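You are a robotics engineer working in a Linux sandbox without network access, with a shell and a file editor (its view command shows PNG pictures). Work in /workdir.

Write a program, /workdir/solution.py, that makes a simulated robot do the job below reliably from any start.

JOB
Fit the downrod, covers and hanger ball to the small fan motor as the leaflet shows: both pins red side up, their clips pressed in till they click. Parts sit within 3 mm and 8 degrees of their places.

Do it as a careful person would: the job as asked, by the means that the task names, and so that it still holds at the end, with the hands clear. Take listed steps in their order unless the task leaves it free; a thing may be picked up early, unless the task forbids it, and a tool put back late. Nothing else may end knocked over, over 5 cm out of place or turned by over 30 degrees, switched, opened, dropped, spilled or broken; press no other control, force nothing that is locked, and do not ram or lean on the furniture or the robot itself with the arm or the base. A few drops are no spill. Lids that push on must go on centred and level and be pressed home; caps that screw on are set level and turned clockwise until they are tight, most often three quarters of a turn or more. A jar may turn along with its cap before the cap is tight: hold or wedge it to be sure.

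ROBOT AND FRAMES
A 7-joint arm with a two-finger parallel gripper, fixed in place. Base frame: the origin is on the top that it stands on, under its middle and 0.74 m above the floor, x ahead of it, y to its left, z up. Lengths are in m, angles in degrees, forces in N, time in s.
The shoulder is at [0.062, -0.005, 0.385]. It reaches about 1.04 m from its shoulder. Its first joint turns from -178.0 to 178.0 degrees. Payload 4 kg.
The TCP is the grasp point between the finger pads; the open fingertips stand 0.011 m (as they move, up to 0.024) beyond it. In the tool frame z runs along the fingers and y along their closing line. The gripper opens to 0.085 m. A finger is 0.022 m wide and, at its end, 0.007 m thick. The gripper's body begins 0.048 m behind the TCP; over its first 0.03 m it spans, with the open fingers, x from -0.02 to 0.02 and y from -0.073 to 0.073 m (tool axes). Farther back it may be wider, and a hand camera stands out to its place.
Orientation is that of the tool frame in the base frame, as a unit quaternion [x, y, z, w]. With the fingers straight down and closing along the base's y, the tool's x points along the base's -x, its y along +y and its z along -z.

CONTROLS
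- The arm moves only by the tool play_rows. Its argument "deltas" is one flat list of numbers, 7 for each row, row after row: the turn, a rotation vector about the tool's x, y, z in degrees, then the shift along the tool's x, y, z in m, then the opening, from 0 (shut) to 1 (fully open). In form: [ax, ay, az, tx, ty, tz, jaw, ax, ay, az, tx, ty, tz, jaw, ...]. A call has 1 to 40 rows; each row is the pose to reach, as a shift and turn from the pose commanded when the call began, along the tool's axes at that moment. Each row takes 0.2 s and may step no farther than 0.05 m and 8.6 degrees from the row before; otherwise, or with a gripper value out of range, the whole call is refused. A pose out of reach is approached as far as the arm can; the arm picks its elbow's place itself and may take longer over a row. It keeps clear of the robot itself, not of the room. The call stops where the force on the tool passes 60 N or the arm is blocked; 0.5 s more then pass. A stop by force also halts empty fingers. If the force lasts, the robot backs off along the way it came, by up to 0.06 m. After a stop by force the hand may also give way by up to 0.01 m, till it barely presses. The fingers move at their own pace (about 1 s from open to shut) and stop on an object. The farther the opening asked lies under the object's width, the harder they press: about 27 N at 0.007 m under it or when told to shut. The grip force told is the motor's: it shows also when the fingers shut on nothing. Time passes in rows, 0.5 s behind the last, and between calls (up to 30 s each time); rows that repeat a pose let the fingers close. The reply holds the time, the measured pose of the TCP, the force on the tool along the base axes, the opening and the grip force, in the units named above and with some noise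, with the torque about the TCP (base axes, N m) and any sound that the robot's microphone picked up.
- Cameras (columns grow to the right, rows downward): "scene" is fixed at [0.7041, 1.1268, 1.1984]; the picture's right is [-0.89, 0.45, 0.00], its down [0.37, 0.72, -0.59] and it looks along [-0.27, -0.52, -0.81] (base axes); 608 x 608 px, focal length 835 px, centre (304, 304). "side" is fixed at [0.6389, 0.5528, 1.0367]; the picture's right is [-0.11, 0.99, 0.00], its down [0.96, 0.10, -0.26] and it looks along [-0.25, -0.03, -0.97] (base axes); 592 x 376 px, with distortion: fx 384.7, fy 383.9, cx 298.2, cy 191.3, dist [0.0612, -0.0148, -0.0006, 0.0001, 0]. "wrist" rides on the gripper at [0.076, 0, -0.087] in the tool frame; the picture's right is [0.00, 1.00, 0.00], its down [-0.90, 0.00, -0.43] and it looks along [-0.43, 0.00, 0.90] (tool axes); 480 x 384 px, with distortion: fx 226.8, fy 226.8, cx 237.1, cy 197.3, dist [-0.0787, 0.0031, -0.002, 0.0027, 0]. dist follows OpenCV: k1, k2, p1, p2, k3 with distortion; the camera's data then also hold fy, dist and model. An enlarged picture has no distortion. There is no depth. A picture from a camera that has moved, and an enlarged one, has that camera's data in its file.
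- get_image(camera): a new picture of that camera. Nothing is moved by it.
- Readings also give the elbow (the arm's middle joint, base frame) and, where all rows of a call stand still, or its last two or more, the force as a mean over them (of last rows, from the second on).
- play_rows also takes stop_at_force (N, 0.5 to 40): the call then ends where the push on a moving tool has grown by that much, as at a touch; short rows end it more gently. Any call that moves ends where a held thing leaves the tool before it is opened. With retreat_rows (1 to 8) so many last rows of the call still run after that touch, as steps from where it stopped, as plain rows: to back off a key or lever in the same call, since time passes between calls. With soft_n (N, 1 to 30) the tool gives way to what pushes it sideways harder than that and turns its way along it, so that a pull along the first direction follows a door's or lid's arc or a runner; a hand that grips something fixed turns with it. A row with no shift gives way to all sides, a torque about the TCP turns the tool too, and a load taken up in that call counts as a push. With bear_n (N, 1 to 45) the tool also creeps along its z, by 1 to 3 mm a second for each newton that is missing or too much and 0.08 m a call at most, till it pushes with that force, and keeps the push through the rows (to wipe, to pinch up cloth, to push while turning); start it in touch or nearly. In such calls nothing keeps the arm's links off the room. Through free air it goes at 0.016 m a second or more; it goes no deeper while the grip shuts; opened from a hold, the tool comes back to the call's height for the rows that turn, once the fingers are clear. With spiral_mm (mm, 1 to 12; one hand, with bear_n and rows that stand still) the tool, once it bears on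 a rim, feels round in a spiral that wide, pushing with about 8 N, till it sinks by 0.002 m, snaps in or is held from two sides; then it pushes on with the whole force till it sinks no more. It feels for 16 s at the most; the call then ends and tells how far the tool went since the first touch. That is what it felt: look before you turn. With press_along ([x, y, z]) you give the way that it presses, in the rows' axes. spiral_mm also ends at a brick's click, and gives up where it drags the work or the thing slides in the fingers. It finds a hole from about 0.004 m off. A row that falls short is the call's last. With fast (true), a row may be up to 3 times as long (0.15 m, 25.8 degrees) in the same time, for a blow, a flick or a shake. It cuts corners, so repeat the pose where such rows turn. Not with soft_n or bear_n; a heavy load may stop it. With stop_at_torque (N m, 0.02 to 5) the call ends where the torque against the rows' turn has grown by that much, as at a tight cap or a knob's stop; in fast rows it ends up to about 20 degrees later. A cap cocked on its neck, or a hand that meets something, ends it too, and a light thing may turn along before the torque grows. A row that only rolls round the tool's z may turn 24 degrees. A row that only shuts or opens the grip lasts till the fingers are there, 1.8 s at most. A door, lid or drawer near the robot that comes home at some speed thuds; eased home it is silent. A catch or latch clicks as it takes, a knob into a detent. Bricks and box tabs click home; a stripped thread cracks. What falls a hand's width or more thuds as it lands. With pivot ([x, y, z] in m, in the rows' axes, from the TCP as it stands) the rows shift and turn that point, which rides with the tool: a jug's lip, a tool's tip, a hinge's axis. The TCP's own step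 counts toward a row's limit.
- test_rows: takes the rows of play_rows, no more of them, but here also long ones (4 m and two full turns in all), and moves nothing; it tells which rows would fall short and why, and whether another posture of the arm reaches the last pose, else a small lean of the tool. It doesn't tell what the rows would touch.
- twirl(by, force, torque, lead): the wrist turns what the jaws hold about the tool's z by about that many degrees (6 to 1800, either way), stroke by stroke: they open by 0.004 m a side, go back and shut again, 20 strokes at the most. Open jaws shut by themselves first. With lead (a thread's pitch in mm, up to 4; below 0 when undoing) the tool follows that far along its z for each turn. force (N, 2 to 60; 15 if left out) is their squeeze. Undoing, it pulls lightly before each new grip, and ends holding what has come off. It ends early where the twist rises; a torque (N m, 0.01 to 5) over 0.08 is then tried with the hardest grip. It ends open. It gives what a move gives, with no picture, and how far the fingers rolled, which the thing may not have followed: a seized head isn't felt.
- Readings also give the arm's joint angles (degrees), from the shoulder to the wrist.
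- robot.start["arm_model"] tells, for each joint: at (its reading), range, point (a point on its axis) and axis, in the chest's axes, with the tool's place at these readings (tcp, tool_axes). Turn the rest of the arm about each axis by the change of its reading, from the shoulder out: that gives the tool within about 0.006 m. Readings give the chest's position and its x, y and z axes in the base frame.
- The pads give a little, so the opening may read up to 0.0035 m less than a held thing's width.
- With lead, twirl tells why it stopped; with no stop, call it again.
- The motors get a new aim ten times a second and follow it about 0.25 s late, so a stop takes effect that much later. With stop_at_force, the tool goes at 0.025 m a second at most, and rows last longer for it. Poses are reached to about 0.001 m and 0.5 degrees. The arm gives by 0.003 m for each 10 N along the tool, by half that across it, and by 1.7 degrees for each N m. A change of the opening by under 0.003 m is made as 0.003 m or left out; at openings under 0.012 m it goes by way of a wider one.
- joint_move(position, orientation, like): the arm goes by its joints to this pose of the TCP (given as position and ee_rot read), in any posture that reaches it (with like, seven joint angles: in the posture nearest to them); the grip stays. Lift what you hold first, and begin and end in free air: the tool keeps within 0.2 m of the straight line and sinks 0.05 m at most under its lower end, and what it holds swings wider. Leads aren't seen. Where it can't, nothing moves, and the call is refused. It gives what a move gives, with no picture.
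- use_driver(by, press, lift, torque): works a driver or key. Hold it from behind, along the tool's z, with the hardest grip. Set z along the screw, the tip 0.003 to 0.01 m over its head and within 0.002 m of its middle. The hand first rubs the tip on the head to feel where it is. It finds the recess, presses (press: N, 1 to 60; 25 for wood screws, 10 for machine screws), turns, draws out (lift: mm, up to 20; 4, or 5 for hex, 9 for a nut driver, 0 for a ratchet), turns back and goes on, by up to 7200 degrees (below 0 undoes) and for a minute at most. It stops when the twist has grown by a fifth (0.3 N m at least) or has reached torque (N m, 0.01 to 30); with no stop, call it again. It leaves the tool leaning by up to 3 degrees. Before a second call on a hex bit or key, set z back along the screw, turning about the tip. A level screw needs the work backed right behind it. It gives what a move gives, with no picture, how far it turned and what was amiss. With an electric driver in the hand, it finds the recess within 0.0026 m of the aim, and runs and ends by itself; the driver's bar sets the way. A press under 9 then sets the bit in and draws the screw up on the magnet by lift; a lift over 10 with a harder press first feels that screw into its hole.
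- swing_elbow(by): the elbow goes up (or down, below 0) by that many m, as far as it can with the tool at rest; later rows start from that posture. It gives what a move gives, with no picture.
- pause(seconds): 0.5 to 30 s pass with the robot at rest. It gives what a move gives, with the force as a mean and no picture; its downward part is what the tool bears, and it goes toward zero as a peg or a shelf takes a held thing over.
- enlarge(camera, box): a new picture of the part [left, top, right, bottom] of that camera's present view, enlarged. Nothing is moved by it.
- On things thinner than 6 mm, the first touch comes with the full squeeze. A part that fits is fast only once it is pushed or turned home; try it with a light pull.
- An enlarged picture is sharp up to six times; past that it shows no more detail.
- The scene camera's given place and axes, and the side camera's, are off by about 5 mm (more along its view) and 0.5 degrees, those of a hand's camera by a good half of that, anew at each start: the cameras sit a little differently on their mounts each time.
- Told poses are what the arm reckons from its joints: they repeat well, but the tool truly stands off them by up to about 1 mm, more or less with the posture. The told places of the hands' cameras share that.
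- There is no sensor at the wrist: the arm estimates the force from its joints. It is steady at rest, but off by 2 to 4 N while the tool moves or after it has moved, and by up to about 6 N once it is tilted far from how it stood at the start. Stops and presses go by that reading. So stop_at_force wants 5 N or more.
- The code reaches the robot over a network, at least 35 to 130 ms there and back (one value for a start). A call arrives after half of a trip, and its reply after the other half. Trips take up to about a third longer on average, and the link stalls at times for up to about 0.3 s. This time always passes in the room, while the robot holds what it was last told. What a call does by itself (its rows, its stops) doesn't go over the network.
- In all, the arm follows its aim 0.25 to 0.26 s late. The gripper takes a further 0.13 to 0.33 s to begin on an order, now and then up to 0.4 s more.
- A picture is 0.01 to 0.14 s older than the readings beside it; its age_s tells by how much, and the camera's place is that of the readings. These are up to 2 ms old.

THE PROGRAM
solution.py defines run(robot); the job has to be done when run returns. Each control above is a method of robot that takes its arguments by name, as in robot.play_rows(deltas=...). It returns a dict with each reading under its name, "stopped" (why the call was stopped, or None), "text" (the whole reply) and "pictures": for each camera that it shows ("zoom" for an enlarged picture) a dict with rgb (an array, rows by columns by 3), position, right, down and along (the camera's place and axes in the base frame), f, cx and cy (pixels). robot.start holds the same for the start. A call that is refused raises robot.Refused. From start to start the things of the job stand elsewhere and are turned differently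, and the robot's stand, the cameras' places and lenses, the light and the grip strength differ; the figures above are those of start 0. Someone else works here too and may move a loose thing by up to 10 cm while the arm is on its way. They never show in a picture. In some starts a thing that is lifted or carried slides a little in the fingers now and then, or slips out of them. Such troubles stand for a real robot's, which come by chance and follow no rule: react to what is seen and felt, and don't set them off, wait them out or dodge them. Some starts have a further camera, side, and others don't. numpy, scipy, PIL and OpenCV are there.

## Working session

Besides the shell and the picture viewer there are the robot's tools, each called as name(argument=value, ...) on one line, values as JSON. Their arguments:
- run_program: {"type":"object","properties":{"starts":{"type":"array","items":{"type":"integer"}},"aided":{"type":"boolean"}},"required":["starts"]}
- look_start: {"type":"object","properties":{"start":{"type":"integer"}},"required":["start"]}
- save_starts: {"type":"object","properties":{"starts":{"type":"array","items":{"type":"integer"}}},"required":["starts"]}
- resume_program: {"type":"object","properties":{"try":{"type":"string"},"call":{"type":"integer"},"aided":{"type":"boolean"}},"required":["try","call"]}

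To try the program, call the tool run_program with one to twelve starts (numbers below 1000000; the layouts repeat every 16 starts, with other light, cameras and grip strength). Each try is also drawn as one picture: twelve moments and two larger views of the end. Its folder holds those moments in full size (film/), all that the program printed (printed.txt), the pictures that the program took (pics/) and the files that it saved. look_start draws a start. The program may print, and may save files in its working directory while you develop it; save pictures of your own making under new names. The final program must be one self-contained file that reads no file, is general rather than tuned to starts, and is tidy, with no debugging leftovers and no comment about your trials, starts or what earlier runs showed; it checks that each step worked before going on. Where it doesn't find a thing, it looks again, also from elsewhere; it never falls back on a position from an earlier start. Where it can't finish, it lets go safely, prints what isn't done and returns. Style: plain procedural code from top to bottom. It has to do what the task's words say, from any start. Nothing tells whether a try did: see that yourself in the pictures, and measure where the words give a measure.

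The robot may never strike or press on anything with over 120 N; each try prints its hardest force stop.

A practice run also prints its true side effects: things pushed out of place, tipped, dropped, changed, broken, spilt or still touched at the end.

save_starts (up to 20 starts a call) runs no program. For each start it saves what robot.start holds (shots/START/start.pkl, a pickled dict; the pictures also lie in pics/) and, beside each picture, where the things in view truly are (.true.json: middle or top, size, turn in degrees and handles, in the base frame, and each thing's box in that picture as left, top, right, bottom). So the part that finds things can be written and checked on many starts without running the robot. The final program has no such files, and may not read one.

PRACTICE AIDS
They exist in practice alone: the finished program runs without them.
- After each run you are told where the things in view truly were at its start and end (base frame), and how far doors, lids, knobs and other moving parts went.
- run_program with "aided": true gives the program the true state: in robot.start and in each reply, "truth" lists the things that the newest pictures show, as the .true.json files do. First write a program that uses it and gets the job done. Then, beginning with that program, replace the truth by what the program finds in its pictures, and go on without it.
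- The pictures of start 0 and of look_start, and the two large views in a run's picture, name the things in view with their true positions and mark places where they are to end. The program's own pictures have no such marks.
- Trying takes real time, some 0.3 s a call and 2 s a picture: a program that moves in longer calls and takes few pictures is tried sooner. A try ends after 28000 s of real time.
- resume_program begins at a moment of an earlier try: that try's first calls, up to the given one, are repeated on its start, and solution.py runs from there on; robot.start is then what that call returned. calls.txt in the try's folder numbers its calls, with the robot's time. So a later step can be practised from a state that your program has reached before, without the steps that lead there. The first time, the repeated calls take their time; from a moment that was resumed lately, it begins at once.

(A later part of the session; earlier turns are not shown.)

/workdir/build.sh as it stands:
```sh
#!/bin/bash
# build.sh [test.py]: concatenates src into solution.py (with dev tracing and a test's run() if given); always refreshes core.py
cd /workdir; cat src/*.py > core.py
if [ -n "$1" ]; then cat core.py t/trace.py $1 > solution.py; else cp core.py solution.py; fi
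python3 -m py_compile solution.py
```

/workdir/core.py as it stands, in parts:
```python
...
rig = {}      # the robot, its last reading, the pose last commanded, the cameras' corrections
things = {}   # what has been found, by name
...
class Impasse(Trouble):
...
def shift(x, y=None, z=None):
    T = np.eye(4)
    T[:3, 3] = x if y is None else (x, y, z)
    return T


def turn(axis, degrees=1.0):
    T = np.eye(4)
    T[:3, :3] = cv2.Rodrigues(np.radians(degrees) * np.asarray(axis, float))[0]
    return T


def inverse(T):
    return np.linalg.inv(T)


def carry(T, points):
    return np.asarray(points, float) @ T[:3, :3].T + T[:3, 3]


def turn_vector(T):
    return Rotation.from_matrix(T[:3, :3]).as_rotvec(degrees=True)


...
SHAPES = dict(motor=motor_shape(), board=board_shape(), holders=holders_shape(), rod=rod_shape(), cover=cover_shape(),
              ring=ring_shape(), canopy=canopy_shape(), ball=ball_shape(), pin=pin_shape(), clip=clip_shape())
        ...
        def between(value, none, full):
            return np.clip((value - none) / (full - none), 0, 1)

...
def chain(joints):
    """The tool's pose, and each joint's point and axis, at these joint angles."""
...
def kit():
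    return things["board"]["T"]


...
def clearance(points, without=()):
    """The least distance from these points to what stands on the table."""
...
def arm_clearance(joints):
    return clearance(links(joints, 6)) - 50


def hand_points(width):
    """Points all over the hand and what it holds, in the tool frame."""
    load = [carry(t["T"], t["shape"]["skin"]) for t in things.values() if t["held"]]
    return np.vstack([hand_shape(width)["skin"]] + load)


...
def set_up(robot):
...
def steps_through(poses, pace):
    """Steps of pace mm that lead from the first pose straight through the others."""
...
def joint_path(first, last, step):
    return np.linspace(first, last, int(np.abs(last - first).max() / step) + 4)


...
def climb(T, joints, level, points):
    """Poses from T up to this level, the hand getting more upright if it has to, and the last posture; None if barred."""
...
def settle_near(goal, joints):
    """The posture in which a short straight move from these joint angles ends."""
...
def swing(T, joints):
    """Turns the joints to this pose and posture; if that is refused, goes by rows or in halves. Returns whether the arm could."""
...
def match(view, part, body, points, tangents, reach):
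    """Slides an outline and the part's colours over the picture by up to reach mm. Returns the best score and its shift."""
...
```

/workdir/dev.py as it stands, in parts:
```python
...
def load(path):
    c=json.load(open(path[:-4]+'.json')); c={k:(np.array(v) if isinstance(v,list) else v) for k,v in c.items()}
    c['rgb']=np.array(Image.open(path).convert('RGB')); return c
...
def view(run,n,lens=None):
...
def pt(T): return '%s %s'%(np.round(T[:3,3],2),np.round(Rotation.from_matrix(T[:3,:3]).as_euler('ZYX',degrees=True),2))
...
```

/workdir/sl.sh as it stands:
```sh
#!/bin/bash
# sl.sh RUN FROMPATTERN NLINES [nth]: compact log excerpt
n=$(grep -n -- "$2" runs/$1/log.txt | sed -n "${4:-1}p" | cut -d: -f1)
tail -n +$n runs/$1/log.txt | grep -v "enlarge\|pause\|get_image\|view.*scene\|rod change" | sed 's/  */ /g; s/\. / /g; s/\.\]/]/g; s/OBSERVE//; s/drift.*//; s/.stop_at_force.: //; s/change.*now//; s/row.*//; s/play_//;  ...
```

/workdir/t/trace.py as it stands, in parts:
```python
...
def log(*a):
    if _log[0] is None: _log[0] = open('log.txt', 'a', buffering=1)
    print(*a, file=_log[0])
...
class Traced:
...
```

```bash
cd /workdir; ./sl.sh 027_start208 ">> lift ring" 45 | cut -c1-230; python3 - <<'E'
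import pickle,numpy as np
for n in (168,170,172,174):
    d=pickle.load(open(f'runs/027_start208/view{n:03d}.pkl','rb'))
    print(n,[(t['name'],t['centre'],t.get('yaw'),t.get('tilt')) for t in d['truth'] if any(k in t['name'] for k in ('motor','clip','pin','cover','rod','ring'))])
E
```

```text
>> lift ring
 #398  {20} t 591.1 [-268.8 -101.2 46.6] [15.4 -44.2 179.7] F [0.6 -0.5 -1] w 57.3 
 #399  t 593.0 [-268.7 -100.9 77.3] [15.4 -44.2 179.7] F [0.9 -0.9 -0.8] w 57.3 
 v170 ok ['ring'] [] 0.92 [[0.92, 0.65], [0.92, 0.57]]  ring  [-263.3 -99.9 53.5] [45.1 0 0.1] 
>> bring_in ring
 #403  t 596.5 [-268.9 -101.2 160.3] [15.4 -44.2 179.7] F [1.3 -0.8 -0.3] w 57.3 
 #404 joint t 604.2 [-6.6 4.9 287.6] [-29 -45 179.8] F [2.3 -1.3 -0.6] w 56.3 [71 21 3 128 -20 -15 13]
 v172 ok ['rod'] [] 0.90 [[0.84, 0.88], [0.97, 0.57]]  v174 ok ['ring', 'cover', 'rod'] [] 0.91 [[0.91, 0.64], [0.9, 0.65]]  ring  [-2.6 1.9 260.8] [0.8 0.1 -0.5] misfit [116.6 6.5 0.7]
 cover  [2.1 1.1 82.1] [0.5 0.6 0.1] misfit [0.1 1.7 0.7]
PLAN ring cpu 2 ('[-5.6 3.1 26.6] [-30.3 -44.5 -179.6]', 'w 58 cost 0', 'direct short 0 roll 0')
>> bring_in ring
 #410 joint t 610.5 [-1.5 4 290.9] [-29.5 -44.2 179.9] F [0.9 -1.7 0] w 56.3 [73 21 5 126 -22 -12 14]
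 v176 ok ['rod'] [] 0.94 [[0.94, 0.57], [0.93, 0.58]]  v178 ok ['ring', 'cover', 'rod'] [] 0.91 [[0.93, 0.64], [0.89, 0.66]]  ring  [2.6 1.1 263.7] [0.4 0.8 0] misfit [119.5 1.9 0.4]
 cover  [2.8 1.3 82.1] [0.5 0.5 0.3] misfit [0.1 1.8 0.8]
 #416  {8} t 615.3 [-0.7 3.3 274.6] [-29.9 -44.1 -179.5] F [1 -1.3 1.2] w 56.3 
 v180 ok ['ring', 'cover', 'rod'] [] 0.90 [[0.91, 0.64], [0.9, 0.66]]  ring  [5.1 -0.7 247.9] [0.4 0.4 0.4] misfit [102.4 2.3 1]
 cover  [4.2 1 83.5] [0.5 -0.3 1.1] misfit [1.6 3.5 0.9]
 #420  {8} t 622.7 [-2.2 2.9 208.5] [-30.8 -44.2 -178] F [1.9 -1.5 0.4] w 56.3 
 v182 ok ['ring', 'cover', 'rod'] [] 0.89 [[0.87, 0.51], [0.92, 0.55]]  ring  [3.5 0.4 181.7] [0.5 0.1 1.1] misfit [36.5 0.9 1.2]
 cover  [3.5 0.8 83.2] [0.5 -0.5 0.1] misfit [1.3 2.8 0.6]
 #424  {8} t 626.7 [-2.4 3.4 201.9] [-30.1 -45.4 -179] F [1.7 -1.3 0.3] w 56.3 
>> slide_home ring
 #425  {7.0} t 631.5 [-2.6 3.3 171.3] [-30.1 -45.5 -179.1] F [1.9 -1.9 1.5] w 56.3 
 v184 ok ['ring', 'cover', 'rod'] [] 0.85 [[0.76, 0.23], [0.9, 0.41]]  ring  [3.1 0 144.5] [0.5 -0.3 -0] misfit [0.2 1 0.4]
 cover  [2.9 0.3 82.3] [0.5 -0.5 -0.3] misfit [0.3 2.4 0.7]
>> let_go ring
 #429  t 634.7 [-2.7 3.3 171.2] [-30.1 -45.4 -179] F [1.7 -1.7 0.8] w 76.8 
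 #430  t 637.1 [-2.9 3.5 221.6] [-30.1 -45.4 -179] F [0.7 -1.1 -0.9] w 76.8 
 v186
168 [('short downrod', [0.282, 0.49, 0.167], 89.0, 0), ('cross pin', [0.282, 0.49, 0.107], 90.0, 0), ('coupling cover', [0.282, 0.49, 0.126], 2.0, 0), ('trim ring', [0.382, 0.227, 0.014], -148.0, 0), ('cross pin', [0.487, 0.557, 0.01], 171.0, 19), ('spring clip', [0.394, 0.284, 0.034], 90.0, 2), ('small fan motor', [0.282, 0.49, 0.066], 90.0, 0), ('downrod leaflet', [0.002, 0.454, 0.133], 88.0, 0)]
170 [('short downrod', [0.282, 0.49, 0.167], 89.0, 0), ('cross pin', [0.282, 0.49, 0.107], 90.0, 0), ('coupling cover', [0.282, 0.49, 0.126], 2.0, 0), ('trim ring', [0.382, 0.227, 0.058], -148.0, 0), ('cross pin', [0.487, 0.557, 0.01], 171.0, 19), ('spring clip', [0.394, 0.284, 0.034], 90.0, 2), ('small fan motor', [0.282, 0.49, 0.066], 90.0, 0), ('downrod leaflet', [0.002, 0.454, 0.133], 88.0, 0)]
172 [('short downrod', [0.281, 0.491, 0.167], 90.0, 0), ('cross pin', [0.281, 0.491, 0.107], 90.0, 18), ('coupling cover', [0.28, 0.491, 0.126], 2.0, 0), ('trim ring', [0.28, 0.488, 0.266], 164.0, 1), ('cross pin', [0.487, 0.557, 0.01], 171.0, 19), ('spring clip', [0.394, 0.284, 0.034], 90.0, 2), ('small fan motor', [0.28, 0.491, 0.066], 90.0, 0), ('downrod leaflet', [0.002, 0.454, 0.133], 88.0, 0)]
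174 [('short downrod', [0.281, 0.491, 0.167], 90.0, 0), ('cross pin', [0.281, 0.491, 0.107], 90.0, 18), ('coupling cover', [0.28, 0.491, 0.126], 2.0, 0), ('trim ring', [0.28, 0.488, 0.266], 164.0, 1), ('cross pin', [0.487, 0.557, 0.01], 171.0, 19), ('spring clip', [0.394, 0.284, 0.034], 90.0, 2), ('small fan motor', [0.28, 0.491, 0.066], 90.0, 0), ('downrod leaflet', [0.002, 0.454, 0.133], 88.0, 0)]
```

```bash
cd /workdir; grep -n -E '^ *(40[2-5]) ' runs/027_start208/calls.txt | cut -c1-400; sed -n 400,406p runs/027_start208/calls.txt | cut -c1-400; cat dev.py | head -80
```

```text
402:402 594.4 s enlarge
403:403 596.5 s play_rows
404:404 604.2 s joint_move
405:405 605.4 s pause
400 594.2 s pause
401 594.3 s enlarge
402 594.4 s enlarge
403 596.5 s play_rows
404 604.2 s joint_move
405 605.4 s pause
406 605.4 s enlarge
import json,numpy as np,cv2
from PIL import Image
def load(path):
    c=json.load(open(path[:-4]+'.json')); c={k:(np.array(v) if isinstance(v,list) else v) for k,v in c.items()}
    c['rgb']=np.array(Image.open(path).convert('RGB')); return c
def pr(c,P):
    d=np.array(P)-c['position']; z=d@c['along']
    return np.stack([c['f']*(d@c['right'])/z+c['cx']-.5,c['f']*(d@c['down'])/z+c['cy']-.5],-1)
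def rect(c,O,ex,ey,xr,yr,res=0.1,grid=5,shift=(0,0)):
    """rectified picture on a plane, mm grid"""
    xs=np.arange(xr[0],xr[1],res); ys=np.arange(yr[1],yr[0],-res)
    X,Y=np.meshgrid(xs,ys); P=np.array(O)+(X[...,None]*np.array(ex)+Y[...,None]*np.array(ey))/1000
    uv=(pr(c,P)+shift).astype(np.float32); im=cv2.remap(c['rgb'],uv[...,0],uv[...,1],cv2.INTER_CUBIC)
    ov=im.copy()
    for x in range(int(np.ceil(xr[0]/grid))*grid,int(xr[1]),grid):
        u=int(round((x-xr[0])/res)); cv2.line(ov,(u,0),(u,len(ys)),(0,255,255),1); 
    for y in range(int(np.ceil(yr[0]/grid))*grid,int(yr[1]),grid):
        v=int(round((yr[1]-y)/res)); cv2.line(ov,(0,v),(len(xs),v),(0,255,255),1)
    im=cv2.addWeighted(im,.75,ov,.25,0)
    for x in range(int(np.ceil(xr[0]/grid))*grid,int(xr[1]),grid): cv2.putText(im,str(x),(int((x-xr[0])/res)+1,10),0,.35,(255,0,255))
    for y in range(int(np.ceil(yr[0]/grid))*grid,int(yr[1]),grid): cv2.putText(im,str(y),(0,int((yr[1]-y)/res)-1),0,.35,(255,0,255))
    return im
def tile(ims,cols,out):
    h=max(i.shape[0] for i in ims);w=max(i.shape[1] for i in ims)
    W=np.zeros((h*((len(ims)+cols-1)//cols),w*cols,3),np.uint8)
    for k,i in enumerate(ims): W[(k//cols)*h:(k//cols)*h+i.shape[0],(k%cols)*w:(k%cols)*w+i.shape[1]]=i
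    Image.fromarray(W).save(out)
import pickle,core
from core import *
np.set_printoptions(precision=2,suppress=True,linewidth=200)
def lenses(): return dict(wrist=estimate(np.eye(4),[3,3,4,.3,.3,.3]),scene=estimate(np.eye(4),[5,5,10,.5,.5,.5]))
def view(run,n,lens=None):
    d=pickle.load(open(f'runs/{run}/view{n:03d}.pkl','rb')); p=d['picture']; p['rgb']=cv2.imdecode(p['rgb'],1)
    if lens is None:
        lens=lenses()
        for k in lens: lens[k]['T']=d['lens'][k]
    if 'arm' not in rig: set_up(types.SimpleNamespace(start=pickle.load(open('shots/0/start.pkl','rb'))))
    if 'arm' in d: rig['arm']=d['arm']
    rig['joints']=d['joints'] if 'joints' in d else (postures(d['tool'],np.zeros(7)) or [np.zeros(7)])[0]
    rig.update(tool=d['tool'],width=d['width'],mount=d['mount'],lens=lens,drift=d.get('drift',np.eye(4)))
    v=make_view(p,d['camera']); v.update(id=n,things=d['things'],truth=d['truth'],call=d['call'],reading=d['tool']); return v
def draw(v,bodies=(),scale=1,others=(),text='',crop=None):
    im=cv2.resize(v['rgb'],None,fx=scale,fy=scale,interpolation=cv2.INTER_CUBIC if scale>1 else cv2.INTER_AREA)
    for b in bodies:
        P,T=outline(v,b,[o for o in others if o is not b])
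        for u in (project(v,carry(placed(b,v),P))+.5)*scale-.5: im[min(int(round(u[1])),im.shape[0]-1),min(int(round(u[0])),im.shape[1]-1)]=(255,0,255)
    if crop: im=np.ascontiguousarray(im[int(crop[1]*scale):int(crop[3]*scale),int(crop[0]*scale):int(crop[2]*scale)])
    cv2.putText(im,f"{v.get('id','')} {text}",(2,12),0,.45,(0,255,255)); return im
def pt(T): return '%s %s'%(np.round(T[:3,3],2),np.round(Rotation.from_matrix(T[:3,:3]).as_euler('ZYX',degrees=True),2))
from scipy.spatial import cKDTree
from scipy.optimize import least_squares
def refine(pairs,unknowns,par,rebuild,reaches=(6,4,3,2),others=(),psig=2.0):
    """joint fit of poses and shape parameters; rebuild(par) resets the bodies' shapes"""
    keys=list(par); p00=np.array([par[k] for k in keys],float)
    for reach in reaches:
        rebuild(par); obs=[]; pairs=[(v,b) for v,b in pairs if len(outline(v,b,[o for o in others if o is not b])[0])>3]
        for v,b in pairs:
            P,T=outline(v,b,[o for o in others if o is not b]); px,n=pixels_and_normals(v,b,P,T); o,c=nearest_edges(v,px,n,reach)
            obs.append((P,T,px+o[:,None]*n,n,np.sqrt(c)))
        T0=[u['T'].copy() for u in unknowns]; last=[None]
        def res(x):
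            if last[0] is None or np.any(last[0]!=x[:len(keys)]):
                par.update(zip(keys,x)); rebuild(par); last[0]=x[:len(keys)].copy()
            out=[(x[:len(keys)]-p00)/psig]
            for i,u in enumerate(unknowns):
                d=x[len(keys)+6*i:][:6]; u['T']=T0[i]@shift(d[:3])@turn(d[3:]); E=inverse(u['prior'])@u['T']; out.append(np.r_[E[:3,3],turn_vector(E)]/u['spread'])
            for (v,b),(P,T,t,n,c) in zip(pairs,obs):
                Q,U=edges_from(b['shape'],carry(inverse(placed(b,v)),eye_pose(v)[:3,3]))
                j=cKDTree(np.c_[Q,3*U]).query(np.c_[P,3*T])[1]
                Q=Q[j]+U[j]*np.sum((P-Q[j])*U[j],1)[:,None]
                r=np.sum((project(v,carry(placed(b,v),Q))-t)*n,1); s=0.4*reach
                out.append(c*r/np.sqrt(1+(r/s)**2))
            return np.concatenate(out)
        x=np.r_[[par[k] for k in keys],np.zeros(6*len(unknowns))]
        for it in range(3):
            r=res(x); J=np.array([(res(x+0.004*e)-r)/0.004 for e in np.eye(len(x))]).T
            d=np.linalg.lstsq(J,-r,rcond=None)[0]
            x=min((x+a*d for a in (0,.1,.3,.6,1)),key=lambda y:np.sum(res(y)**2))
        res(x)
    print({k:round(float(v),2) for k,v in par.items()},np.array([support(v,b,others) for v,b in pairs]))
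```

```bash
cd /workdir; sed -n 80,140p dev.py; mkdir -p t; cat > t/sw1.py <<'E'
# predicted path of a joint move from a stored view's state
from dev import *
import sys,re
run,n=sys.argv[1],int(sys.argv[2]); level=float(sys.argv[3]); end=np.array(eval(sys.argv[4]),float)
v=view(run,n); things.clear()
for k,(T,h) in v['things'].items(): things[k]=dict(T=T,held=h,shape=SHAPES[k.split()[-1]])
rig['aim']=rig['tool']; pts=hand_points(rig['width'])
up=climb(rig['aim'],rig['joints'],level,pts); print('start',rig['joints'],'after climb',up[1])
for q in joint_path(up[1],end,6):
    T=chain(q)[0]; print(pt(inverse(kit())@T),'%.0f'%clearance(carry(T,pts)))
E
python3 -m t.sw1 027_start208 170 160 "[71,21,3,128,-20,-15,13]"
```

```text
    print({k:round(float(v),2) for k,v in par.items()},np.array([support(v,b,others) for v,b in pairs]))

import types,glob
def truth_of(n):
    tr={}
    for f in sorted(glob.glob(f'shots/{n}/pics/*.true.json')):
        for t in json.load(open(f))['things']: tr[(t['name'],tuple(t['centre']))]=t
    return list(tr.values())
def true_things(tr):
    out={}
    rod=[t for t in tr if 'short' in t['name']][0]
    K=shift(rod['centre'][0]*1000,rod['centre'][1]*1000,0)@turn(Z,rod['yaw']-25)@shift(-175,-65,0)
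    for n in ('motor','board','holders'): out[n]=estimate(K,[1,1,.4,.05,.05,.3],SHAPES[n])
    k=0
    for t in tr:
        n=t['name'].split()[-1].replace('downrod','rod'); T=shift(np.array(t['centre'])*1000)@turn(Z,t['yaw'])
        if n=='pin':
            k+=1; R=turn(Y,-t['tilt']) if t['tilt']<60 else turn(Y,-5)@turn(X,90)
            out['pin %d'%k]=estimate(T@R@shift(16,0,0),[1]*6,SHAPES['pin'])
        elif n in ('rod','cover','ring','canopy','ball'):
            if t['tilt']>2: T=shift(T[:3,3])@turn(K[:3,0],t['tilt'])
            out[n]=estimate(T@shift(0,0,-SHAPES[n]['bound'][0][2]),[1]*6,SHAPES[n])
    for i,(x,y) in enumerate(CLIP_BLOCKS): out['clip %d'%(i+1)]=estimate(K@shift(x,y-3.5,13.2)@turn(X,1.),[1]*6,SHAPES['clip'])
    return out
def world(n):
    st=pickle.load(open(f'shots/{n}/start.pkl','rb')); set_up(types.SimpleNamespace(start=st)); things.update(true_things(truth_of(n))); return st
def state(run,n):
    s=pickle.load(open(f'runs/{run}/state{n:03d}.pkl','rb')); rig.clear(); things.clear(); rig.update(s['rig'])
    for k,t in s['things'].items(): things[k]=dict(t,shape=SHAPES[k.split()[-1]])
start [  0.2  57.4  -2.2 117.9 109.  -43.8  -7. ] after climb [  2.02  44.59   0.32 119.68 117.03 -50.   -19.84]
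[-268.67 -101.07  160.05] [ 15.34 -44.29 179.75] 87
[-247.44 -113.78  165.8 ] [ 15.43 -44.2  176.76] 88
[-226.99 -125.28  172.13] [ 15.39 -44.14 173.93] 92
[-207.38 -135.52  178.98] [ 15.22 -44.11 171.27] 97
[-188.65 -144.43  186.25] [ 14.89 -44.12 168.81] 105
[-170.83 -151.97  193.87] [ 14.42 -44.18 166.56] 114
[-153.96 -158.1   201.72] [ 13.79 -44.29 164.52] 127
[-138.06 -162.8   209.71] [ 13.   -44.45 162.7 ] 141
[-123.15 -166.04  217.74] [ 12.04 -44.67 161.14] 151
[-109.23 -167.82  225.7 ] [ 10.92 -44.94 159.83] 143
[ -96.32 -168.11  233.5 ] [  9.62 -45.25 158.79] 132
[ -84.39 -166.92  241.03] [  8.14 -45.61 158.03] 123
[ -73.45 -164.25  248.22] [  6.47 -46.   157.58] 113
[ -63.47 -160.1   254.98] [  4.62 -46.41 157.44] 104
[ -54.42 -154.5   261.23] [  2.57 -46.82 157.62] 96
[ -46.28 -147.44  266.93] [  0.32 -47.22 158.14] 87
[ -39.   -138.94  272.03] [ -2.12 -47.58 159.  ] 79
[ -32.55 -129.03  276.5 ] [ -4.75 -47.89 160.2 ] 69
[ -26.89 -117.71  280.32] [ -7.56 -48.12 161.74] 58
[ -21.98 -105.01  283.5 ] [-10.53 -48.24 163.6 ] 49
[-17.77 -90.95 286.05] [-13.64 -48.24 165.76] 44
[-14.24 -75.56 288.01] [-16.85 -48.08 168.2 ] 41
[-11.34 -58.85 289.42] [-20.12 -47.74 170.87] 32
[ -9.06 -40.86 290.34] [-23.42 -47.21 173.73] 23
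[ -7.36 -21.63 290.87] [-26.68 -46.47 176.73] 24
[ -6.23  -1.19 291.07] [-29.87 -45.51 179.82] 25
```

```bash
cd /workdir; cat > t/sw2.py <<'E'
from dev import *
v=view('027_start208',170); things.clear()
for k,(T,h) in v['things'].items(): things[k]=dict(T=T,held=h,shape=SHAPES[k.split()[-1]])
rig['aim']=rig['tool']; pts=hand_points(rig['width'])
up=climb(rig['aim'],rig['joints'],160,pts); T0=up[0][-1]; end=np.array([71,21,3,128,-20,-15,13.])
for q3 in (-30,-15,0,15,30):
    q=up[1].copy()
    for _ in range(30):
        T,p,a=chain(q); miss=np.r_[T[:3,3]-T0[:3,3],5*turn_vector(T@inverse(T0))]
        J=np.vstack([np.radians(np.cross(a,T[:3,3]-p)).T,5*a.T,np.eye(7)[2]])
        s=np.linalg.lstsq(J,-np.r_[miss,q[2]-q3],rcond=None)[0]; q=q+s*min(1,10/np.abs(s).max())
    c=[(clearance(carry(chain(x)[0],pts)),arm_clearance(x)) for x in joint_path(q,end,3)]
    print(q3,q.round(),np.min(c,axis=0))
c=[clearance(carry(T,pts)) for T in steps_through([T0,chain(end)[0]],5)]; print('straight',min(c))
for n in range(160,180,2):
    d=pickle.load(open(f'runs/027_start208/view{n:03d}.pkl','rb')); print(n,d['joints'], pt(inverse(kit())@d['tool']))
E
python3 -m t.sw2; grep -n "#40[3-4]" runs/027_start208/log.txt | cut -c1-300
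```

```text
-30 [-19.  50. -30. 119. 139. -33. -40.] [10.66 61.5 ]
-15 [ -9.  46. -15. 119. 126. -41. -27.] [18.39 61.5 ]
0 [  2.  45.  -0. 120. 117. -50. -20.] [21.99 61.5 ]
15 [ 13.  45.  15. 120. 111. -59. -15.] [24.13 61.5 ]
30 [ 23.  48.  30. 120. 107. -69. -11.] [24.21 61.5 ]
straight 7.63908069610583
160 [ 69.9  45.2   0.8 136.   -7.6 -51.4  -1.6] [ -7.57   4.62 169.22] [ -30.17  -50.29 -179.19]
162 [ 69.9  45.2   0.8 136.   -7.6 -51.4  -1.6] [ -8.57   4.58 168.96] [ -30.16  -50.14 -179.13]
164 [ 70.   35.3   1.1 135.5  -8.7 -40.6   0.2] [ -7.96   4.73 218.02] [ -30.19  -49.81 -179.04]
166 [  0.7  57.2  -1.9 117.9 108.8 -43.7  -7.7] [-267.98 -101.69   76.85] [  14.74  -43.91 -179.86]
168 [  0.1  61.6  -2.8 116.6 106.3 -42.   -3.7] [-267.88 -100.99   48.45] [  14.74  -43.91 -179.86]
170 [  0.2  57.4  -2.2 117.9 109.  -43.8  -7. ] [-268.68 -101.09   77.45] [ 15.34 -44.29 179.75]
172 [ 71.2  21.1   2.6 128.3 -19.7 -14.9  13. ] [ -6.76   5.04 287.22] [-29.01 -44.96 179.8 ]
174 [ 71.2  21.1   2.6 128.3 -19.7 -14.9  13. ] [ -7.86   5.13 287.3 ] [-29.08 -44.8  179.78]
176 [ 73.3  21.    5.  126.5 -21.7 -11.9  14.2] [ -1.76   4.03 290.61] [-29.52 -44.18 179.89]
178 [ 73.3  21.    5.  126.5 -21.7 -11.9  14.2] [ -2.63   4.11 290.51] [-29.53 -43.93 179.91]
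863: #403 play_  t 596.5 [-268.9 -101.2  160.3] [ 15.4 -44.2 179.7] F [ 1.3 -0.8 -0.3] w 57.3   
864: #404 joint  t 604.2 [ -6.6   4.9 287.6] [-29.  -45.  179.8] F [ 2.3 -1.3 -0.6] w 56.3   [ 71  21   3 128 -20 -15  13]
```

```bash
cd /workdir; cat > t/jm.py <<'E'
def run(robot):
    set_up(robot); rig['robot'] = Traced(robot)
    a, b = np.array([2.0, 44.6, 0.3, 119.7, 117.0, -50., -19.8]), np.array([71.2, 21.1, 2.6, 128.3, -19.7, -14.9, 13.])
    for q in (a, b, a, b):
        T = shift(0, 0, 60) @ chain(q)[0]
        q = settle_near(T, q)
        swing(T, q); log('joints', rig['joints'], 'planned', q)
E
./build.sh t/jm.py
```

```text
(no output)
```

run_program(starts=[208])

```text
start 208: the program ran to its end; ended at 34 s after 4 calls; force stops 0; side effects: none; picture: runs/028_start208/film.png
truly, at the start (base frame, m): short downrod middle [0.217, 0.665, 0.085], turned 115.0 degrees; cross pin middle [0.151, 0.723, 0.012], turned -53.0 degrees; coupling cover middle [0.302, 0.675, 0.053], turned 2.0 degrees; trim ring middle [0.382, 0.227, 0.014], turned -148.0 degrees; white canopy middle [0.219, 0.284, 0.035], turned -157.0 degrees; hanger ball middle [0.227, 0.765, 0.035], turned 60.0 degrees; cross pin middle [0.487, 0.557, 0.01], turned 171.0 degrees; spring clip middle [0.394, 0.284, 0.034], turned 90.0 degrees; small fan motor middle [0.282, 0.49, 0.066], turned 90.0 degrees; green kit board middle [0.312, 0.49, 0.017], turned 90.0 degrees; downrod leaflet middle [0.002, 0.454, 0.133], turned 88.0 degrees
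truly, at the end (base frame, m): short downrod middle [0.217, 0.665, 0.085], turned 115.0 degrees; cross pin middle [0.151, 0.723, 0.012], turned -53.0 degrees; coupling cover middle [0.302, 0.675, 0.053], turned 2.0 degrees; trim ring middle [0.382, 0.227, 0.014], turned -148.0 degrees; white canopy middle [0.219, 0.284, 0.035], turned -157.0 degrees; hanger ball middle [0.227, 0.765, 0.035], turned 60.0 degrees; cross pin middle [0.487, 0.557, 0.01], turned 171.0 degrees; spring clip middle [0.394, 0.284, 0.034], turned 90.0 degrees; small fan motor middle [0.282, 0.49, 0.066], turned 90.0 degrees; green kit board middle [0.312, 0.49, 0.017], turned 90.0 degrees; downrod leaflet middle [0.002, 0.454, 0.133], turned 88.0 degrees
```

```bash
cd /workdir; cat runs/028_start208/log.txt | cut -c1-220; ls runs/028_start208/film; python3 -c "
from PIL import Image; import glob
print([Image.open(f).size for f in sorted(glob.glob('runs/028_start208/film/*'))][:2])"
```

```text
 #1 joint  t 9.8 [383.2 220.9 219.7] [105.6 -44.2 179.5] F [ 0.5  0.7 -1.8] w 85.1   [  4  36   3 119 122 -56 -29]
joints [  3.7  35.7   2.7 119.3 122.3 -55.7 -29. ] planned [  3.4  35.8   2.2 119.  122.7 -55.7 -29.6]
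 #2 joint  t 18.0 [276.6 483.2 347.7] [ 61.  -45.2 179.8] F [ 1.9  0.9 -0.9] w 85.1   [ 87  13  21 124 -12  -2   5]
joints [ 87.   13.3  21.4 124.2 -11.9  -1.6   4.8] planned [ 86.6  13.2  20.8 123.9 -26.7  -1.2  19.7]
 #3 joint  t 25.5 [383.2 221.5 220.1] [105.2 -44.1 179.5] F [ 1.2  0.3 -1.5] w 85.1   [  4  36   3 119 122 -56 -29]
joints [  3.7  35.6   2.6 119.3 122.3 -55.5 -29.3] planned [  3.4  35.8   2.2 119.  122.7 -55.7 -29.6]
 #4 joint  t 33.8 [276.5 482.7 347.6] [  61.   -45.  -179.9] F [ 0.1  1.  -1.4] w 85.1   [ 85  13  20 124 -20  -1  14]
joints [ 85.3  13.2  19.6 124.  -20.3  -1.3  13.6] planned [ 86.6  13.2  20.8 123.9 -26.7  -1.2  19.7]
00_0s.png
01_0s.png
02_10s.png
03_10s.png
04_18s.png
05_18s.png
06_26s.png
07_26s.png
08_34s.png
09_34s.png
10_34s.png
11_34s.png
[(640, 400), (640, 400)]
```

View /workdir/runs/028_start208/film.png

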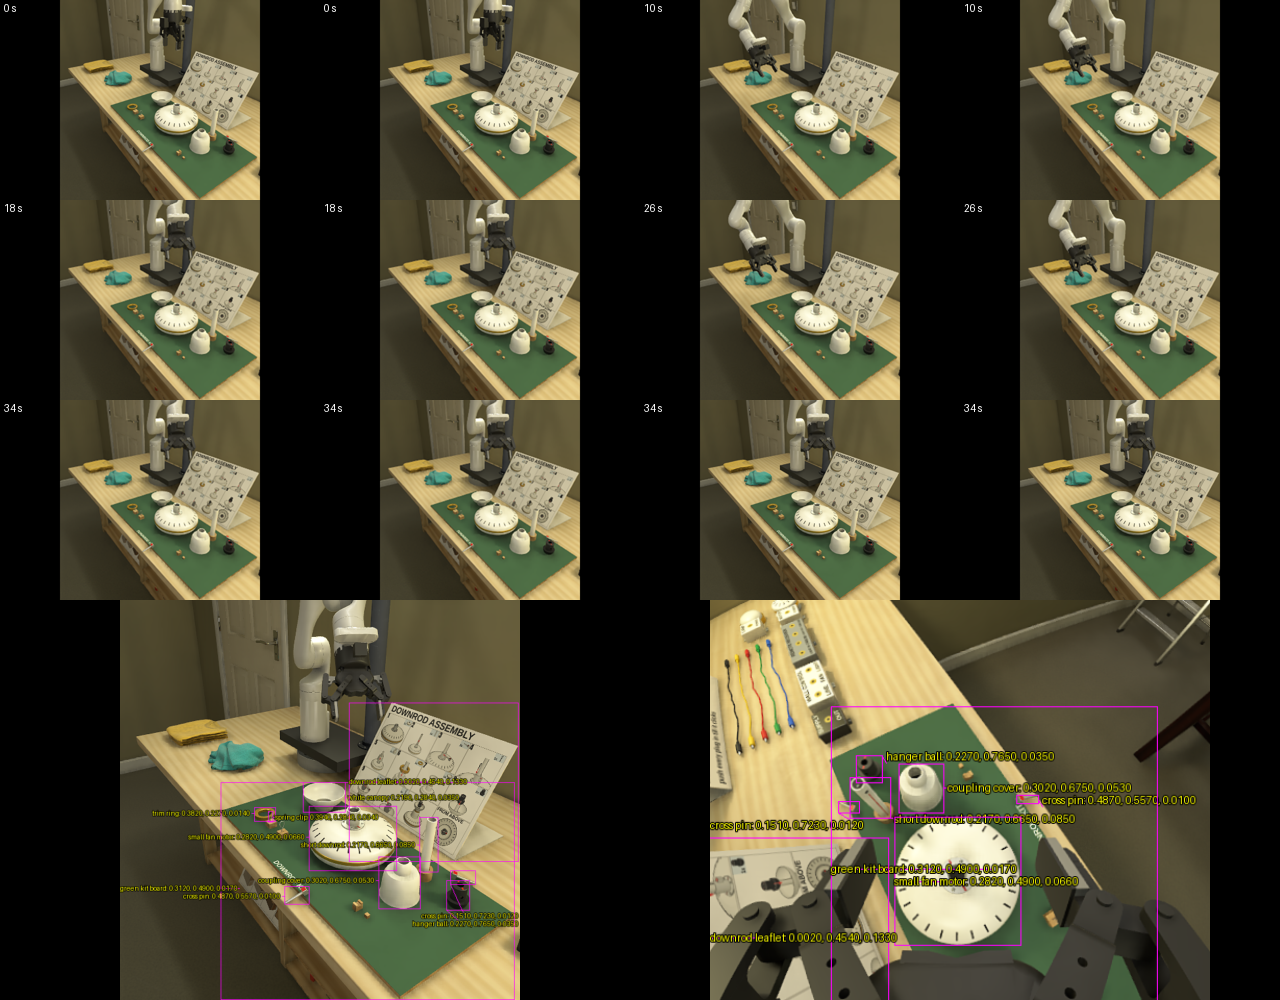

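```bash
cd /workdir; grep -B3 -E "^ #[0-9]+ joint.*STOP" runs/02[5-7]_*/log.txt runs/01[79]_*/log.txt | grep -E "#[0-9]+ (joint|play)" | cut -c1-210 | head -40
```

```text
runs/026_start191/log.txt- #475 play_  t 729.3 [ 250.2 -183.3  189.4] [ -34.   -24.  -159.1] F [-0.9  1.2 -0.7] w 10.9   
runs/026_start191/log.txt: #476 joint  t 732.2 [ 127.2 -150.3  168. ] [ -57.6  -24.8 -165.9] F [ 0.1 -0.   0.1] w 2.4 STOP ing left the tool; the commanded pose i {'heard': 'thud'} [ 60  48   9  88 -34  19  10]
runs/027_start204/log.txt- #111 play_  t 175.2 [209.2 129.1 160.5] [-80.    5.4 179.2] F [ 0.6 -0.9 -0.5] w 11.9   
runs/027_start204/log.txt: #112 joint  t 178.4 [161.3  40.8 159.7] [-112.4    4.2  179.7] F [ 0.5 -1.2  0.9] w 4.3 STOP ing left the tool; the commanded pose i {'heard': 'thud'} [ 30  32  -1 119   9  30  75]
```

```bash
cd /workdir; cat > t/knock.py <<'E'
# motor displacements between consecutive views that have a joint move in between (aided runs)
import pickle,sys,re,numpy as np
for run in sys.argv[1:]:
    last=None; between=[]; phase=''
    for l in open(f'runs/{run}/log.txt'):
        if l.startswith('>>'): phase=l.strip()
        if ' joint ' in l or ' play_' in l: between.append(l)
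        m=re.match(r'\s+view (\d+)',l)
        if not m: continue
        tr=pickle.load(open(f'runs/{run}/view{int(m[1]):03d}.pkl','rb'))['truth'] or []
        mo=[t for t in tr if 'motor' in t['name']]
        if not mo: continue
        c=np.r_[np.array(mo[0]['centre'][:2])*1000,mo[0]['yaw']]
        if last is not None and np.abs(c-last).max()>1.5 and any(' joint ' in b for b in between):
            print(run,'v'+m[1],phase,'moved',(c-last).round())
            for b in between[-4:]: print('     ',re.sub(r' +',' ',re.sub(r'F \[.*?\]','',b.strip()))[:130])
        last=c; between=[]
E
python3 -m t.knock $(ls runs | grep -E '^02[567]_') 2>&1 | cut -c1-200 | head -90
```

```text
025_start179 v170 >> pick canopy moved [ 69. 132. -11.]
      #379 play_ t 535.2 [118.6 28.3 396.9] [ -84.8 -23.3 -140.8] w 21.1
      #380 play_ t 541.5 [118.6 28.3 396.5] [ -84.8 -23.4 -140.9] w 21.1
      #381 joint t 552.2 [-193.5 -60.2 279.8] [-134.7 0.2 163.9] w 21.1 [ -4 23 1 106 1 68 -85]
      #382 play_ t 554.4 [-194.4 -59.5 113.8] [-134.7 0.2 163.8] w 21.1
027_start203 v121 >> inspect_clip lower clip moved [-7.  1.  0.]
      #263 play_ t 352.1 [-22.2 56.4 206. ] [ 92. 31. -179.6] w 4.8
      #266 play_ t 354.3 [-21.6 56.4 280.1] [ 91.9 30.9 -179.7] w 4.8
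      #267 joint t 360.2 [-61.4 3.4 280. ] [-178.6 24.8 -179.8] w 4.8 [ 60 16 15 121 -43 33 -101]
      #268 play_ t 361.7 [-61. 4.1 193.4] [-178.6 24.8 -179.8] w 4.8
027_start208 v172 >> bring_in ring moved [-2.  1.  0.]
      #403 play_ t 596.5 [-268.9 -101.2 160.3] [ 15.4 -44.2 179.7] w 57.3
      #404 joint t 604.2 [ -6.6 4.9 287.6] [-29. -45. 179.8] w 56.3 [ 71 21 3 128 -20 -15 13]
```

```bash
cd /workdir; grep -n -B22 "#267 joint" runs/027_start203/log.txt | grep -E "#|view|>>" | cut -c1-200; cat > t/sw3.py <<'E'
from dev import *
v=view('027_start203',119); things.clear()
for k,(T,h) in v['things'].items(): things[k]=dict(T=T if not h else v['reading']@T,held=False,shape=SHAPES[k.split()[-1]])
rig['width']=4.8; pts=hand_points(4.8); print(rig['joints'])
E=lambda p,e: kit()@shift(*p)@turn(Z,e[0])@turn(Y,e[1])@turn(X,e[2])
q=rig['joints']
for T in steps_through([rig['tool'],E([-22.2,56.4,206],[92,31,-179.6]),E([-21.6,56.4,280.1],[91.9,30.9,-179.7])],20): q=settle_near(T,q)
print('start',q); end=np.array([60,16,15,121,-43,33,-101.])
for x in joint_path(q,end,12):
    T=chain(x)[0]; print(pt(inverse(kit())@T),'%.0f'%clearance(carry(T,pts)),x.round())
E
python3 -m t.sw3
```

```text
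535- #254 play_  t 341.8 [-21.3  25.7 149.1] [  91.8   31.4 -179.8] F [ 3.9 -3.3  1.2] w 1.3   
536- #255 play_  t 342.8 [-20.9  26.4 146.8] [  91.8   31.4 -179.8] F [ 2. -1.  2.] w 1.3   
537- #256 play_  t 343.6 [-21.2  25.1 146.2] [  91.9   31.4 -179.9] F [ 3.6 -1.4  1.7] w 1.3   
538- #257 play_  t 344.6 [-20.8  26.3 146.5] [  91.8   31.5 -179.8] F [ 2.5 -3.4  1.3] w 1.3   
539- #258 pause {'seconds': 0.6} t 345.8 [-20.8  26.4 146.4] [  91.8   31.5 -179.8] F [ 2.6 -3.4  1.4] w 1.3   
540- #259 enlarge wrist
541-   view 119 wrist
542- #260 enlarge scene
543-   view 120 scene
547->> let_go lower clip
548- #261 play_  t 348.1 [-20.8  26.5 146.4] [  92.    31.  -179.6] F [ 1.9 -1.6  1.9] w 4.8   
549- #262 play_ {'stop_at_force': 10} t 349.9 [-21.4  30.  163.5] [  92.    31.  -179.6] F [ 2.2 -1.8  0.1] w 4.8   
550- #263 play_  t 352.1 [-22.2  56.4 206. ] [  92.    31.  -179.6] F [ 1.6 -4.2 -0.4] w 4.8   
551- #264 get_image wrist
554- #265 get_image scene
555->> inspect_clip lower clip
556- #266 play_  t 354.3 [-21.6  56.4 280.1] [  91.9   30.9 -179.7] F [ 0.6 -2.2  1.8] w 4.8   
557: #267 joint  t 360.2 [-61.4   3.4 280. ] [-178.6   24.8 -179.8] F [ 3.8 -3.   1.6] w 4.8   [  60   16   15  121  -43   33 -101]
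[  86.2   42.4    1.4  112.8 -121.4  -36.2 -135.1]
start [  83.69   26.65   -7.3   107.03 -136.57  -54.76 -116.74]
[-21.6  56.4 280.1] [  91.9   30.9 -179.7] 34 [  84.   27.   -7.  107. -137.  -55. -117.]
[ 14.86  15.81 294.29] [ 96.78  34.91 174.71] 25 [  81.   26.   -5.  108. -127.  -46. -115.]
[ 44.8  -15.1  310.34] [103.24  38.87 171.17] 55 [  79.   25.   -3.  110. -118.  -37. -114.]
[ 67.2  -36.   324.83] [111.49  42.36 169.93] 88 [  77.   23.   -1.  111. -109.  -28. -112.]
[ 81.03 -47.43 334.96] [121.54  44.86 170.96] 84 [  74.   22.    2.  113.  -99.  -20. -110.]
[ 85.29 -50.58 338.9 ] [132.99  45.84 173.79] 83 [  72.   21.    4.  114.  -90.  -11. -109.]
[ 78.99 -47.04 335.96] [144.9   44.91 177.35] 84 [  69.   20.    6.  115.  -80.   -2. -107.]
[ 61.31 -38.41 326.63] [ 156.12   42.02 -179.65] 89 [  67.   19.    8.  117.  -71.    7. -106.]
[ 31.72 -26.16 312.52] [ 165.85   37.44 -178.15] 55 [  65.   18.   11.  118.  -62.   15. -104.]
[ -9.77 -11.38 296.11] [ 173.88   31.6  -178.54] 27 [  62.   17.   13.  120.  -52.   24. -103.]
[-62.52   5.23 280.43] [-179.57   24.94  179.21] 38 [  60.   16.   15.  121.  -43.   33. -101.]
```

```bash
cd /workdir; python3 - <<'E'
import pickle,numpy as np
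for n in (119,120,121,123):
    d=pickle.load(open(f'runs/027_start203/view{n:03d}.pkl','rb'))
    print(n,[(t['name'],t['centre'],t.get('yaw'),t.get('tilt')) for t in d['truth'] if any(k in t['name'] for k in ('motor','clip','short')) or t['name']=='cross pin' and t['centre'][2]>.1])
E
sed -n 551,562p runs/027_start203/log.txt | cut -c1-200; sed -n '/def hand_shape/,/^def [a-z]*_shape/p' src/b_shapes.py; grep -n "def fingertip" -A8 src/b_shapes.py
```

```text
119 [('short downrod', [0.282, 0.44, 0.167], 90.0, 0), ('cross pin', [0.282, 0.44, 0.107], 89.0, 0), ('spring clip', [0.394, 0.236, 0.034], 90.0, 2), ('spring clip', [0.278, 0.42, 0.119], 91.0, 0), ('small fan motor', [0.282, 0.44, 0.066], 90.0, 0)]
120 [('short downrod', [0.282, 0.44, 0.167], 90.0, 0), ('cross pin', [0.282, 0.44, 0.107], 89.0, 0), ('spring clip', [0.394, 0.236, 0.034], 90.0, 2), ('spring clip', [0.278, 0.42, 0.119], 91.0, 0), ('small fan motor', [0.282, 0.44, 0.066], 90.0, 0)]
121 [('short downrod', [0.275, 0.441, 0.167], 91.0, 0), ('cross pin', [0.275, 0.441, 0.107], 90.0, 18), ('spring clip', [0.394, 0.236, 0.034], 90.0, 2), ('spring clip', [0.268, 0.422, 0.117], 78.0, 22), ('small fan motor', [0.275, 0.441, 0.066], 90.0, 0)]
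123 [('short downrod', [0.275, 0.441, 0.167], 91.0, 0), ('cross pin', [0.275, 0.441, 0.107], 90.0, 18), ('spring clip', [0.394, 0.236, 0.034], 90.0, 2), ('spring clip', [0.268, 0.422, 0.117], 78.0, 22), ('small fan motor', [0.275, 0.441, 0.066], 90.0, 0)]
 #264 get_image wrist
TRUE cross pin [ -0.2   0.  106.8] yaw -0.0 tilt 0
TRUE spring clip [-20.2   4.1 117.8] yaw -0.0 tilt 5
 #265 get_image scene
>> inspect_clip lower clip
 #266 play_  t 354.3 [-21.6  56.4 280.1] [  91.9   30.9 -179.7] F [ 0.6 -2.2  1.8] w 4.8   
 #267 joint  t 360.2 [-61.4   3.4 280. ] [-178.6   24.8 -179.8] F [ 3.8 -3.   1.6] w 4.8   [  60   16   15  121  -43   33 -101]
 #268 play_  t 361.7 [-61.    4.1 193.4] [-178.6   24.8 -179.8] F [ 2.  -2.7  2.1] w 4.8   
 #269 pause {'seconds': 0.6} t 362.9 [-60.9   4.2 193.9] [-178.6   24.8 -179.8] F [ 2.2 -2.5  2.1] w 4.8   
 #270 enlarge wrist
   view 121 wrist
 #271 enlarge scene
def hand_shape(width):
    width = round(2 * width) / 2
    if ("hand", width) not in rig:
        half, tip = width / 2, fingertip(width)
        blocks = [(-20, 20, -42, 42, -85, -48), (-39, 39, -39, 39, -190, -82), (-60, -37, -15, 15, -120, -79),
                  (62, 98, -14, 14, -116, -80), (39, 62, -8, 8, -128, -100), (39, 77, -46, 46, -180, -135)]
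        for s in (-1, 1):
            blocks += [(-11, 11, s * half, s * (half + 6.6), tip - 37.5, tip),
                       (-7, 7, s * (half + 6), s * (half + 13.3), tip - 44, tip - 5.5),
                       (-13, 13, s * (half + 2), s * (half + 31), tip - 56, tip - 43)]
            for k in (0.2, 0.5, 0.8):
                inner, outer, z = np.array([half + 4, half + 33, tip - 54]) * (1 - k) + k * np.array([7, 57 + 0.4 * half, -66])
                blocks += [(-19.5, 19.5, s * inner, s * (inner + 20), z - 9, z + 5), (-11, 11, s * inner, s * outer, z - 9, z + 5)]
        shape = block_shape(blocks, pitch=9.0)
        tips = [stroke([(-x, half + y, tip - z), (x, half + y, tip - z)], 2) for x, y, z in ((11, 6.6, 0), (7, 13.3, 5.5))]
        rig["hand", width] = dict(shape, skin=np.vstack([shape["skin"], both_sides(np.vstack(tips))[:, :3]]))
    return rig["hand", width]


def fingers_shape(width):
101:def fingertip(width):
102-    """How far the fingertips stand beyond the TCP at this opening."""
103-    return float(np.sqrt(57.15 ** 2 - (width / 2 - 5.7) ** 2) - 32.4)
104-
105-
106-def hand_shape(width):
107-    width = round(2 * width) / 2
108-    if ("hand", width) not in rig:
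109-        half, tip = width / 2, fingertip(width)
```

```bash
cd /workdir; cat > t/sw4.py <<'E'
from dev import *
import re
def start_of(run,call):
    L=open(f'runs/{run}/log.txt').read().split('\n'); i=[k for k,l in enumerate(L) if l.startswith(f' #{call} joint')][0]
    j=i
    while not re.match(r'\s+view (\d+) wrist',L[j]): j-=1
    v=view(run,int(L[j].split()[1])); things.clear()
    for k,(T,h) in v['things'].items(): things[k]=dict(T=T,held=h,shape=SHAPES[k.split()[-1]])
    E=lambda p,e: kit()@shift(*p)@turn(Z,e[0])@turn(Y,e[1])@turn(X,e[2])
    poses=[rig['tool']]; q=rig['joints']
    for l in L[j:i]:
        if ' play_' in l or ' joint' in l:
            p,e=[np.array(x.split(),float) for x in re.findall(r'\[([^\]]*)\]',l)[:2]]; poses.append(E(p,e))
            if ' joint' in l: q=np.array(re.findall(r'\[([^\]]*)\]',l)[-1].split(),float); poses=poses[-1:]
    for T in steps_through(poses,20): q=settle_near(T,q)
    return q,np.array(re.findall(r'\[([^\]]*)\]',L[i])[-1].split(),float)
if __name__=='__main__':
    for run,call in ('026_start191',476),('027_start204',112):
        a,b=start_of(run,call); print(run,a.round(),b,(b-a).round())
    for run,call in ('027_start208',404),('027_start203',267):
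        a,b=start_of(run,call)
        if '203' in run: things['lower clip'].update(held=False,lost=True); rig['width']=4.8
        pts=hand_points(rig['width']); d=b-a
        print(run,'linear',min(clearance(carry(chain(q)[0],pts)) for q in joint_path(a,b,3)),'same speed',min(clearance(carry(chain(a+np.clip(d,-s,s))[0],pts)) for s in range(0,140,3)))
E
python3 -m t.sw4
```

```text
026_start191 [ 50.  67.  -2.  42. -27.  53.  23.] [ 60.  48.   9.  88. -34.  19.  10.] [ 10. -19.  11.  46.  -7. -34. -13.]
027_start204 [ 11.  30.  -4. 124.  15.  23. 117.] [ 30.  32.  -1. 119.   9.  30.  75.] [ 19.   2.   3.  -5.  -6.   7. -42.]
027_start208 linear 22.107519353938187 same speed 0.8787599802017212
027_start203 linear 23.17758448848997 same speed 32.80420245868458
```

```bash
cd /workdir; cat > t/moved.py <<'E'
import pickle,sys,re,numpy as np
for run in sys.argv[1:]:
    last={}; phase=''; out=[]
    for l in open(f'runs/{run}/log.txt'):
        if l.startswith('>>'): phase=l.strip()[3:]
        m=re.match(r'\s+view (\d+)',l)
        if not m: continue
        tr=pickle.load(open(f'runs/{run}/view{int(m[1]):03d}.pkl','rb'))['truth'] or []
        for t in tr:
            n=t['name'].split()[-1].replace('downrod','rod'); c=np.array(t['centre'])*1000
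            if n in('pin','clip','leaflet','board'): continue
            if n in last and np.linalg.norm(c-last[n])>2.1 and abs(c[2]-last[n][2])<2 and n not in phase and (c[2]<90): out.append('v%s[%s] %s %s'%(m[1],phase,n,(c-last[n]).round()[:2]))
            last[n]=c
    print(run,*out[:6])
E
python3 -m t.moved $(ls runs | grep -E '^02[567]_') 2>&1 | cut -c1-260
```

```text
025_start176
025_start177
025_start178
025_start179
025_start180
025_start181
025_start182
025_start183 v137[slide_home lower pin] motor [-3. -3.] v210[bring_in lower pin] motor [ 0. -4.] v212[slide_home lower pin] motor [  1. -16.] v280[bring_in lower pin] motor [ 0. -5.] v303[bring_in lower pin] motor [ 0. -5.] v327[bring_in lower pin] motor [ 1. 
025_start184
025_start185
025_start186
025_start187
026_start188
026_start189
026_start190
026_start191
026_start192
026_start193
026_start194
026_start195
026_start196
026_start197
026_start198
026_start199
027_start200
027_start201
027_start202
027_start203 v121[inspect_clip lower clip] motor [-7.  1.]
027_start204
027_start205
027_start206
027_start207
027_start208 v172[bring_in ring] motor [-2.  1.] v201[search] canopy [4. 9.]
027_start209
027_start210
027_start211
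```

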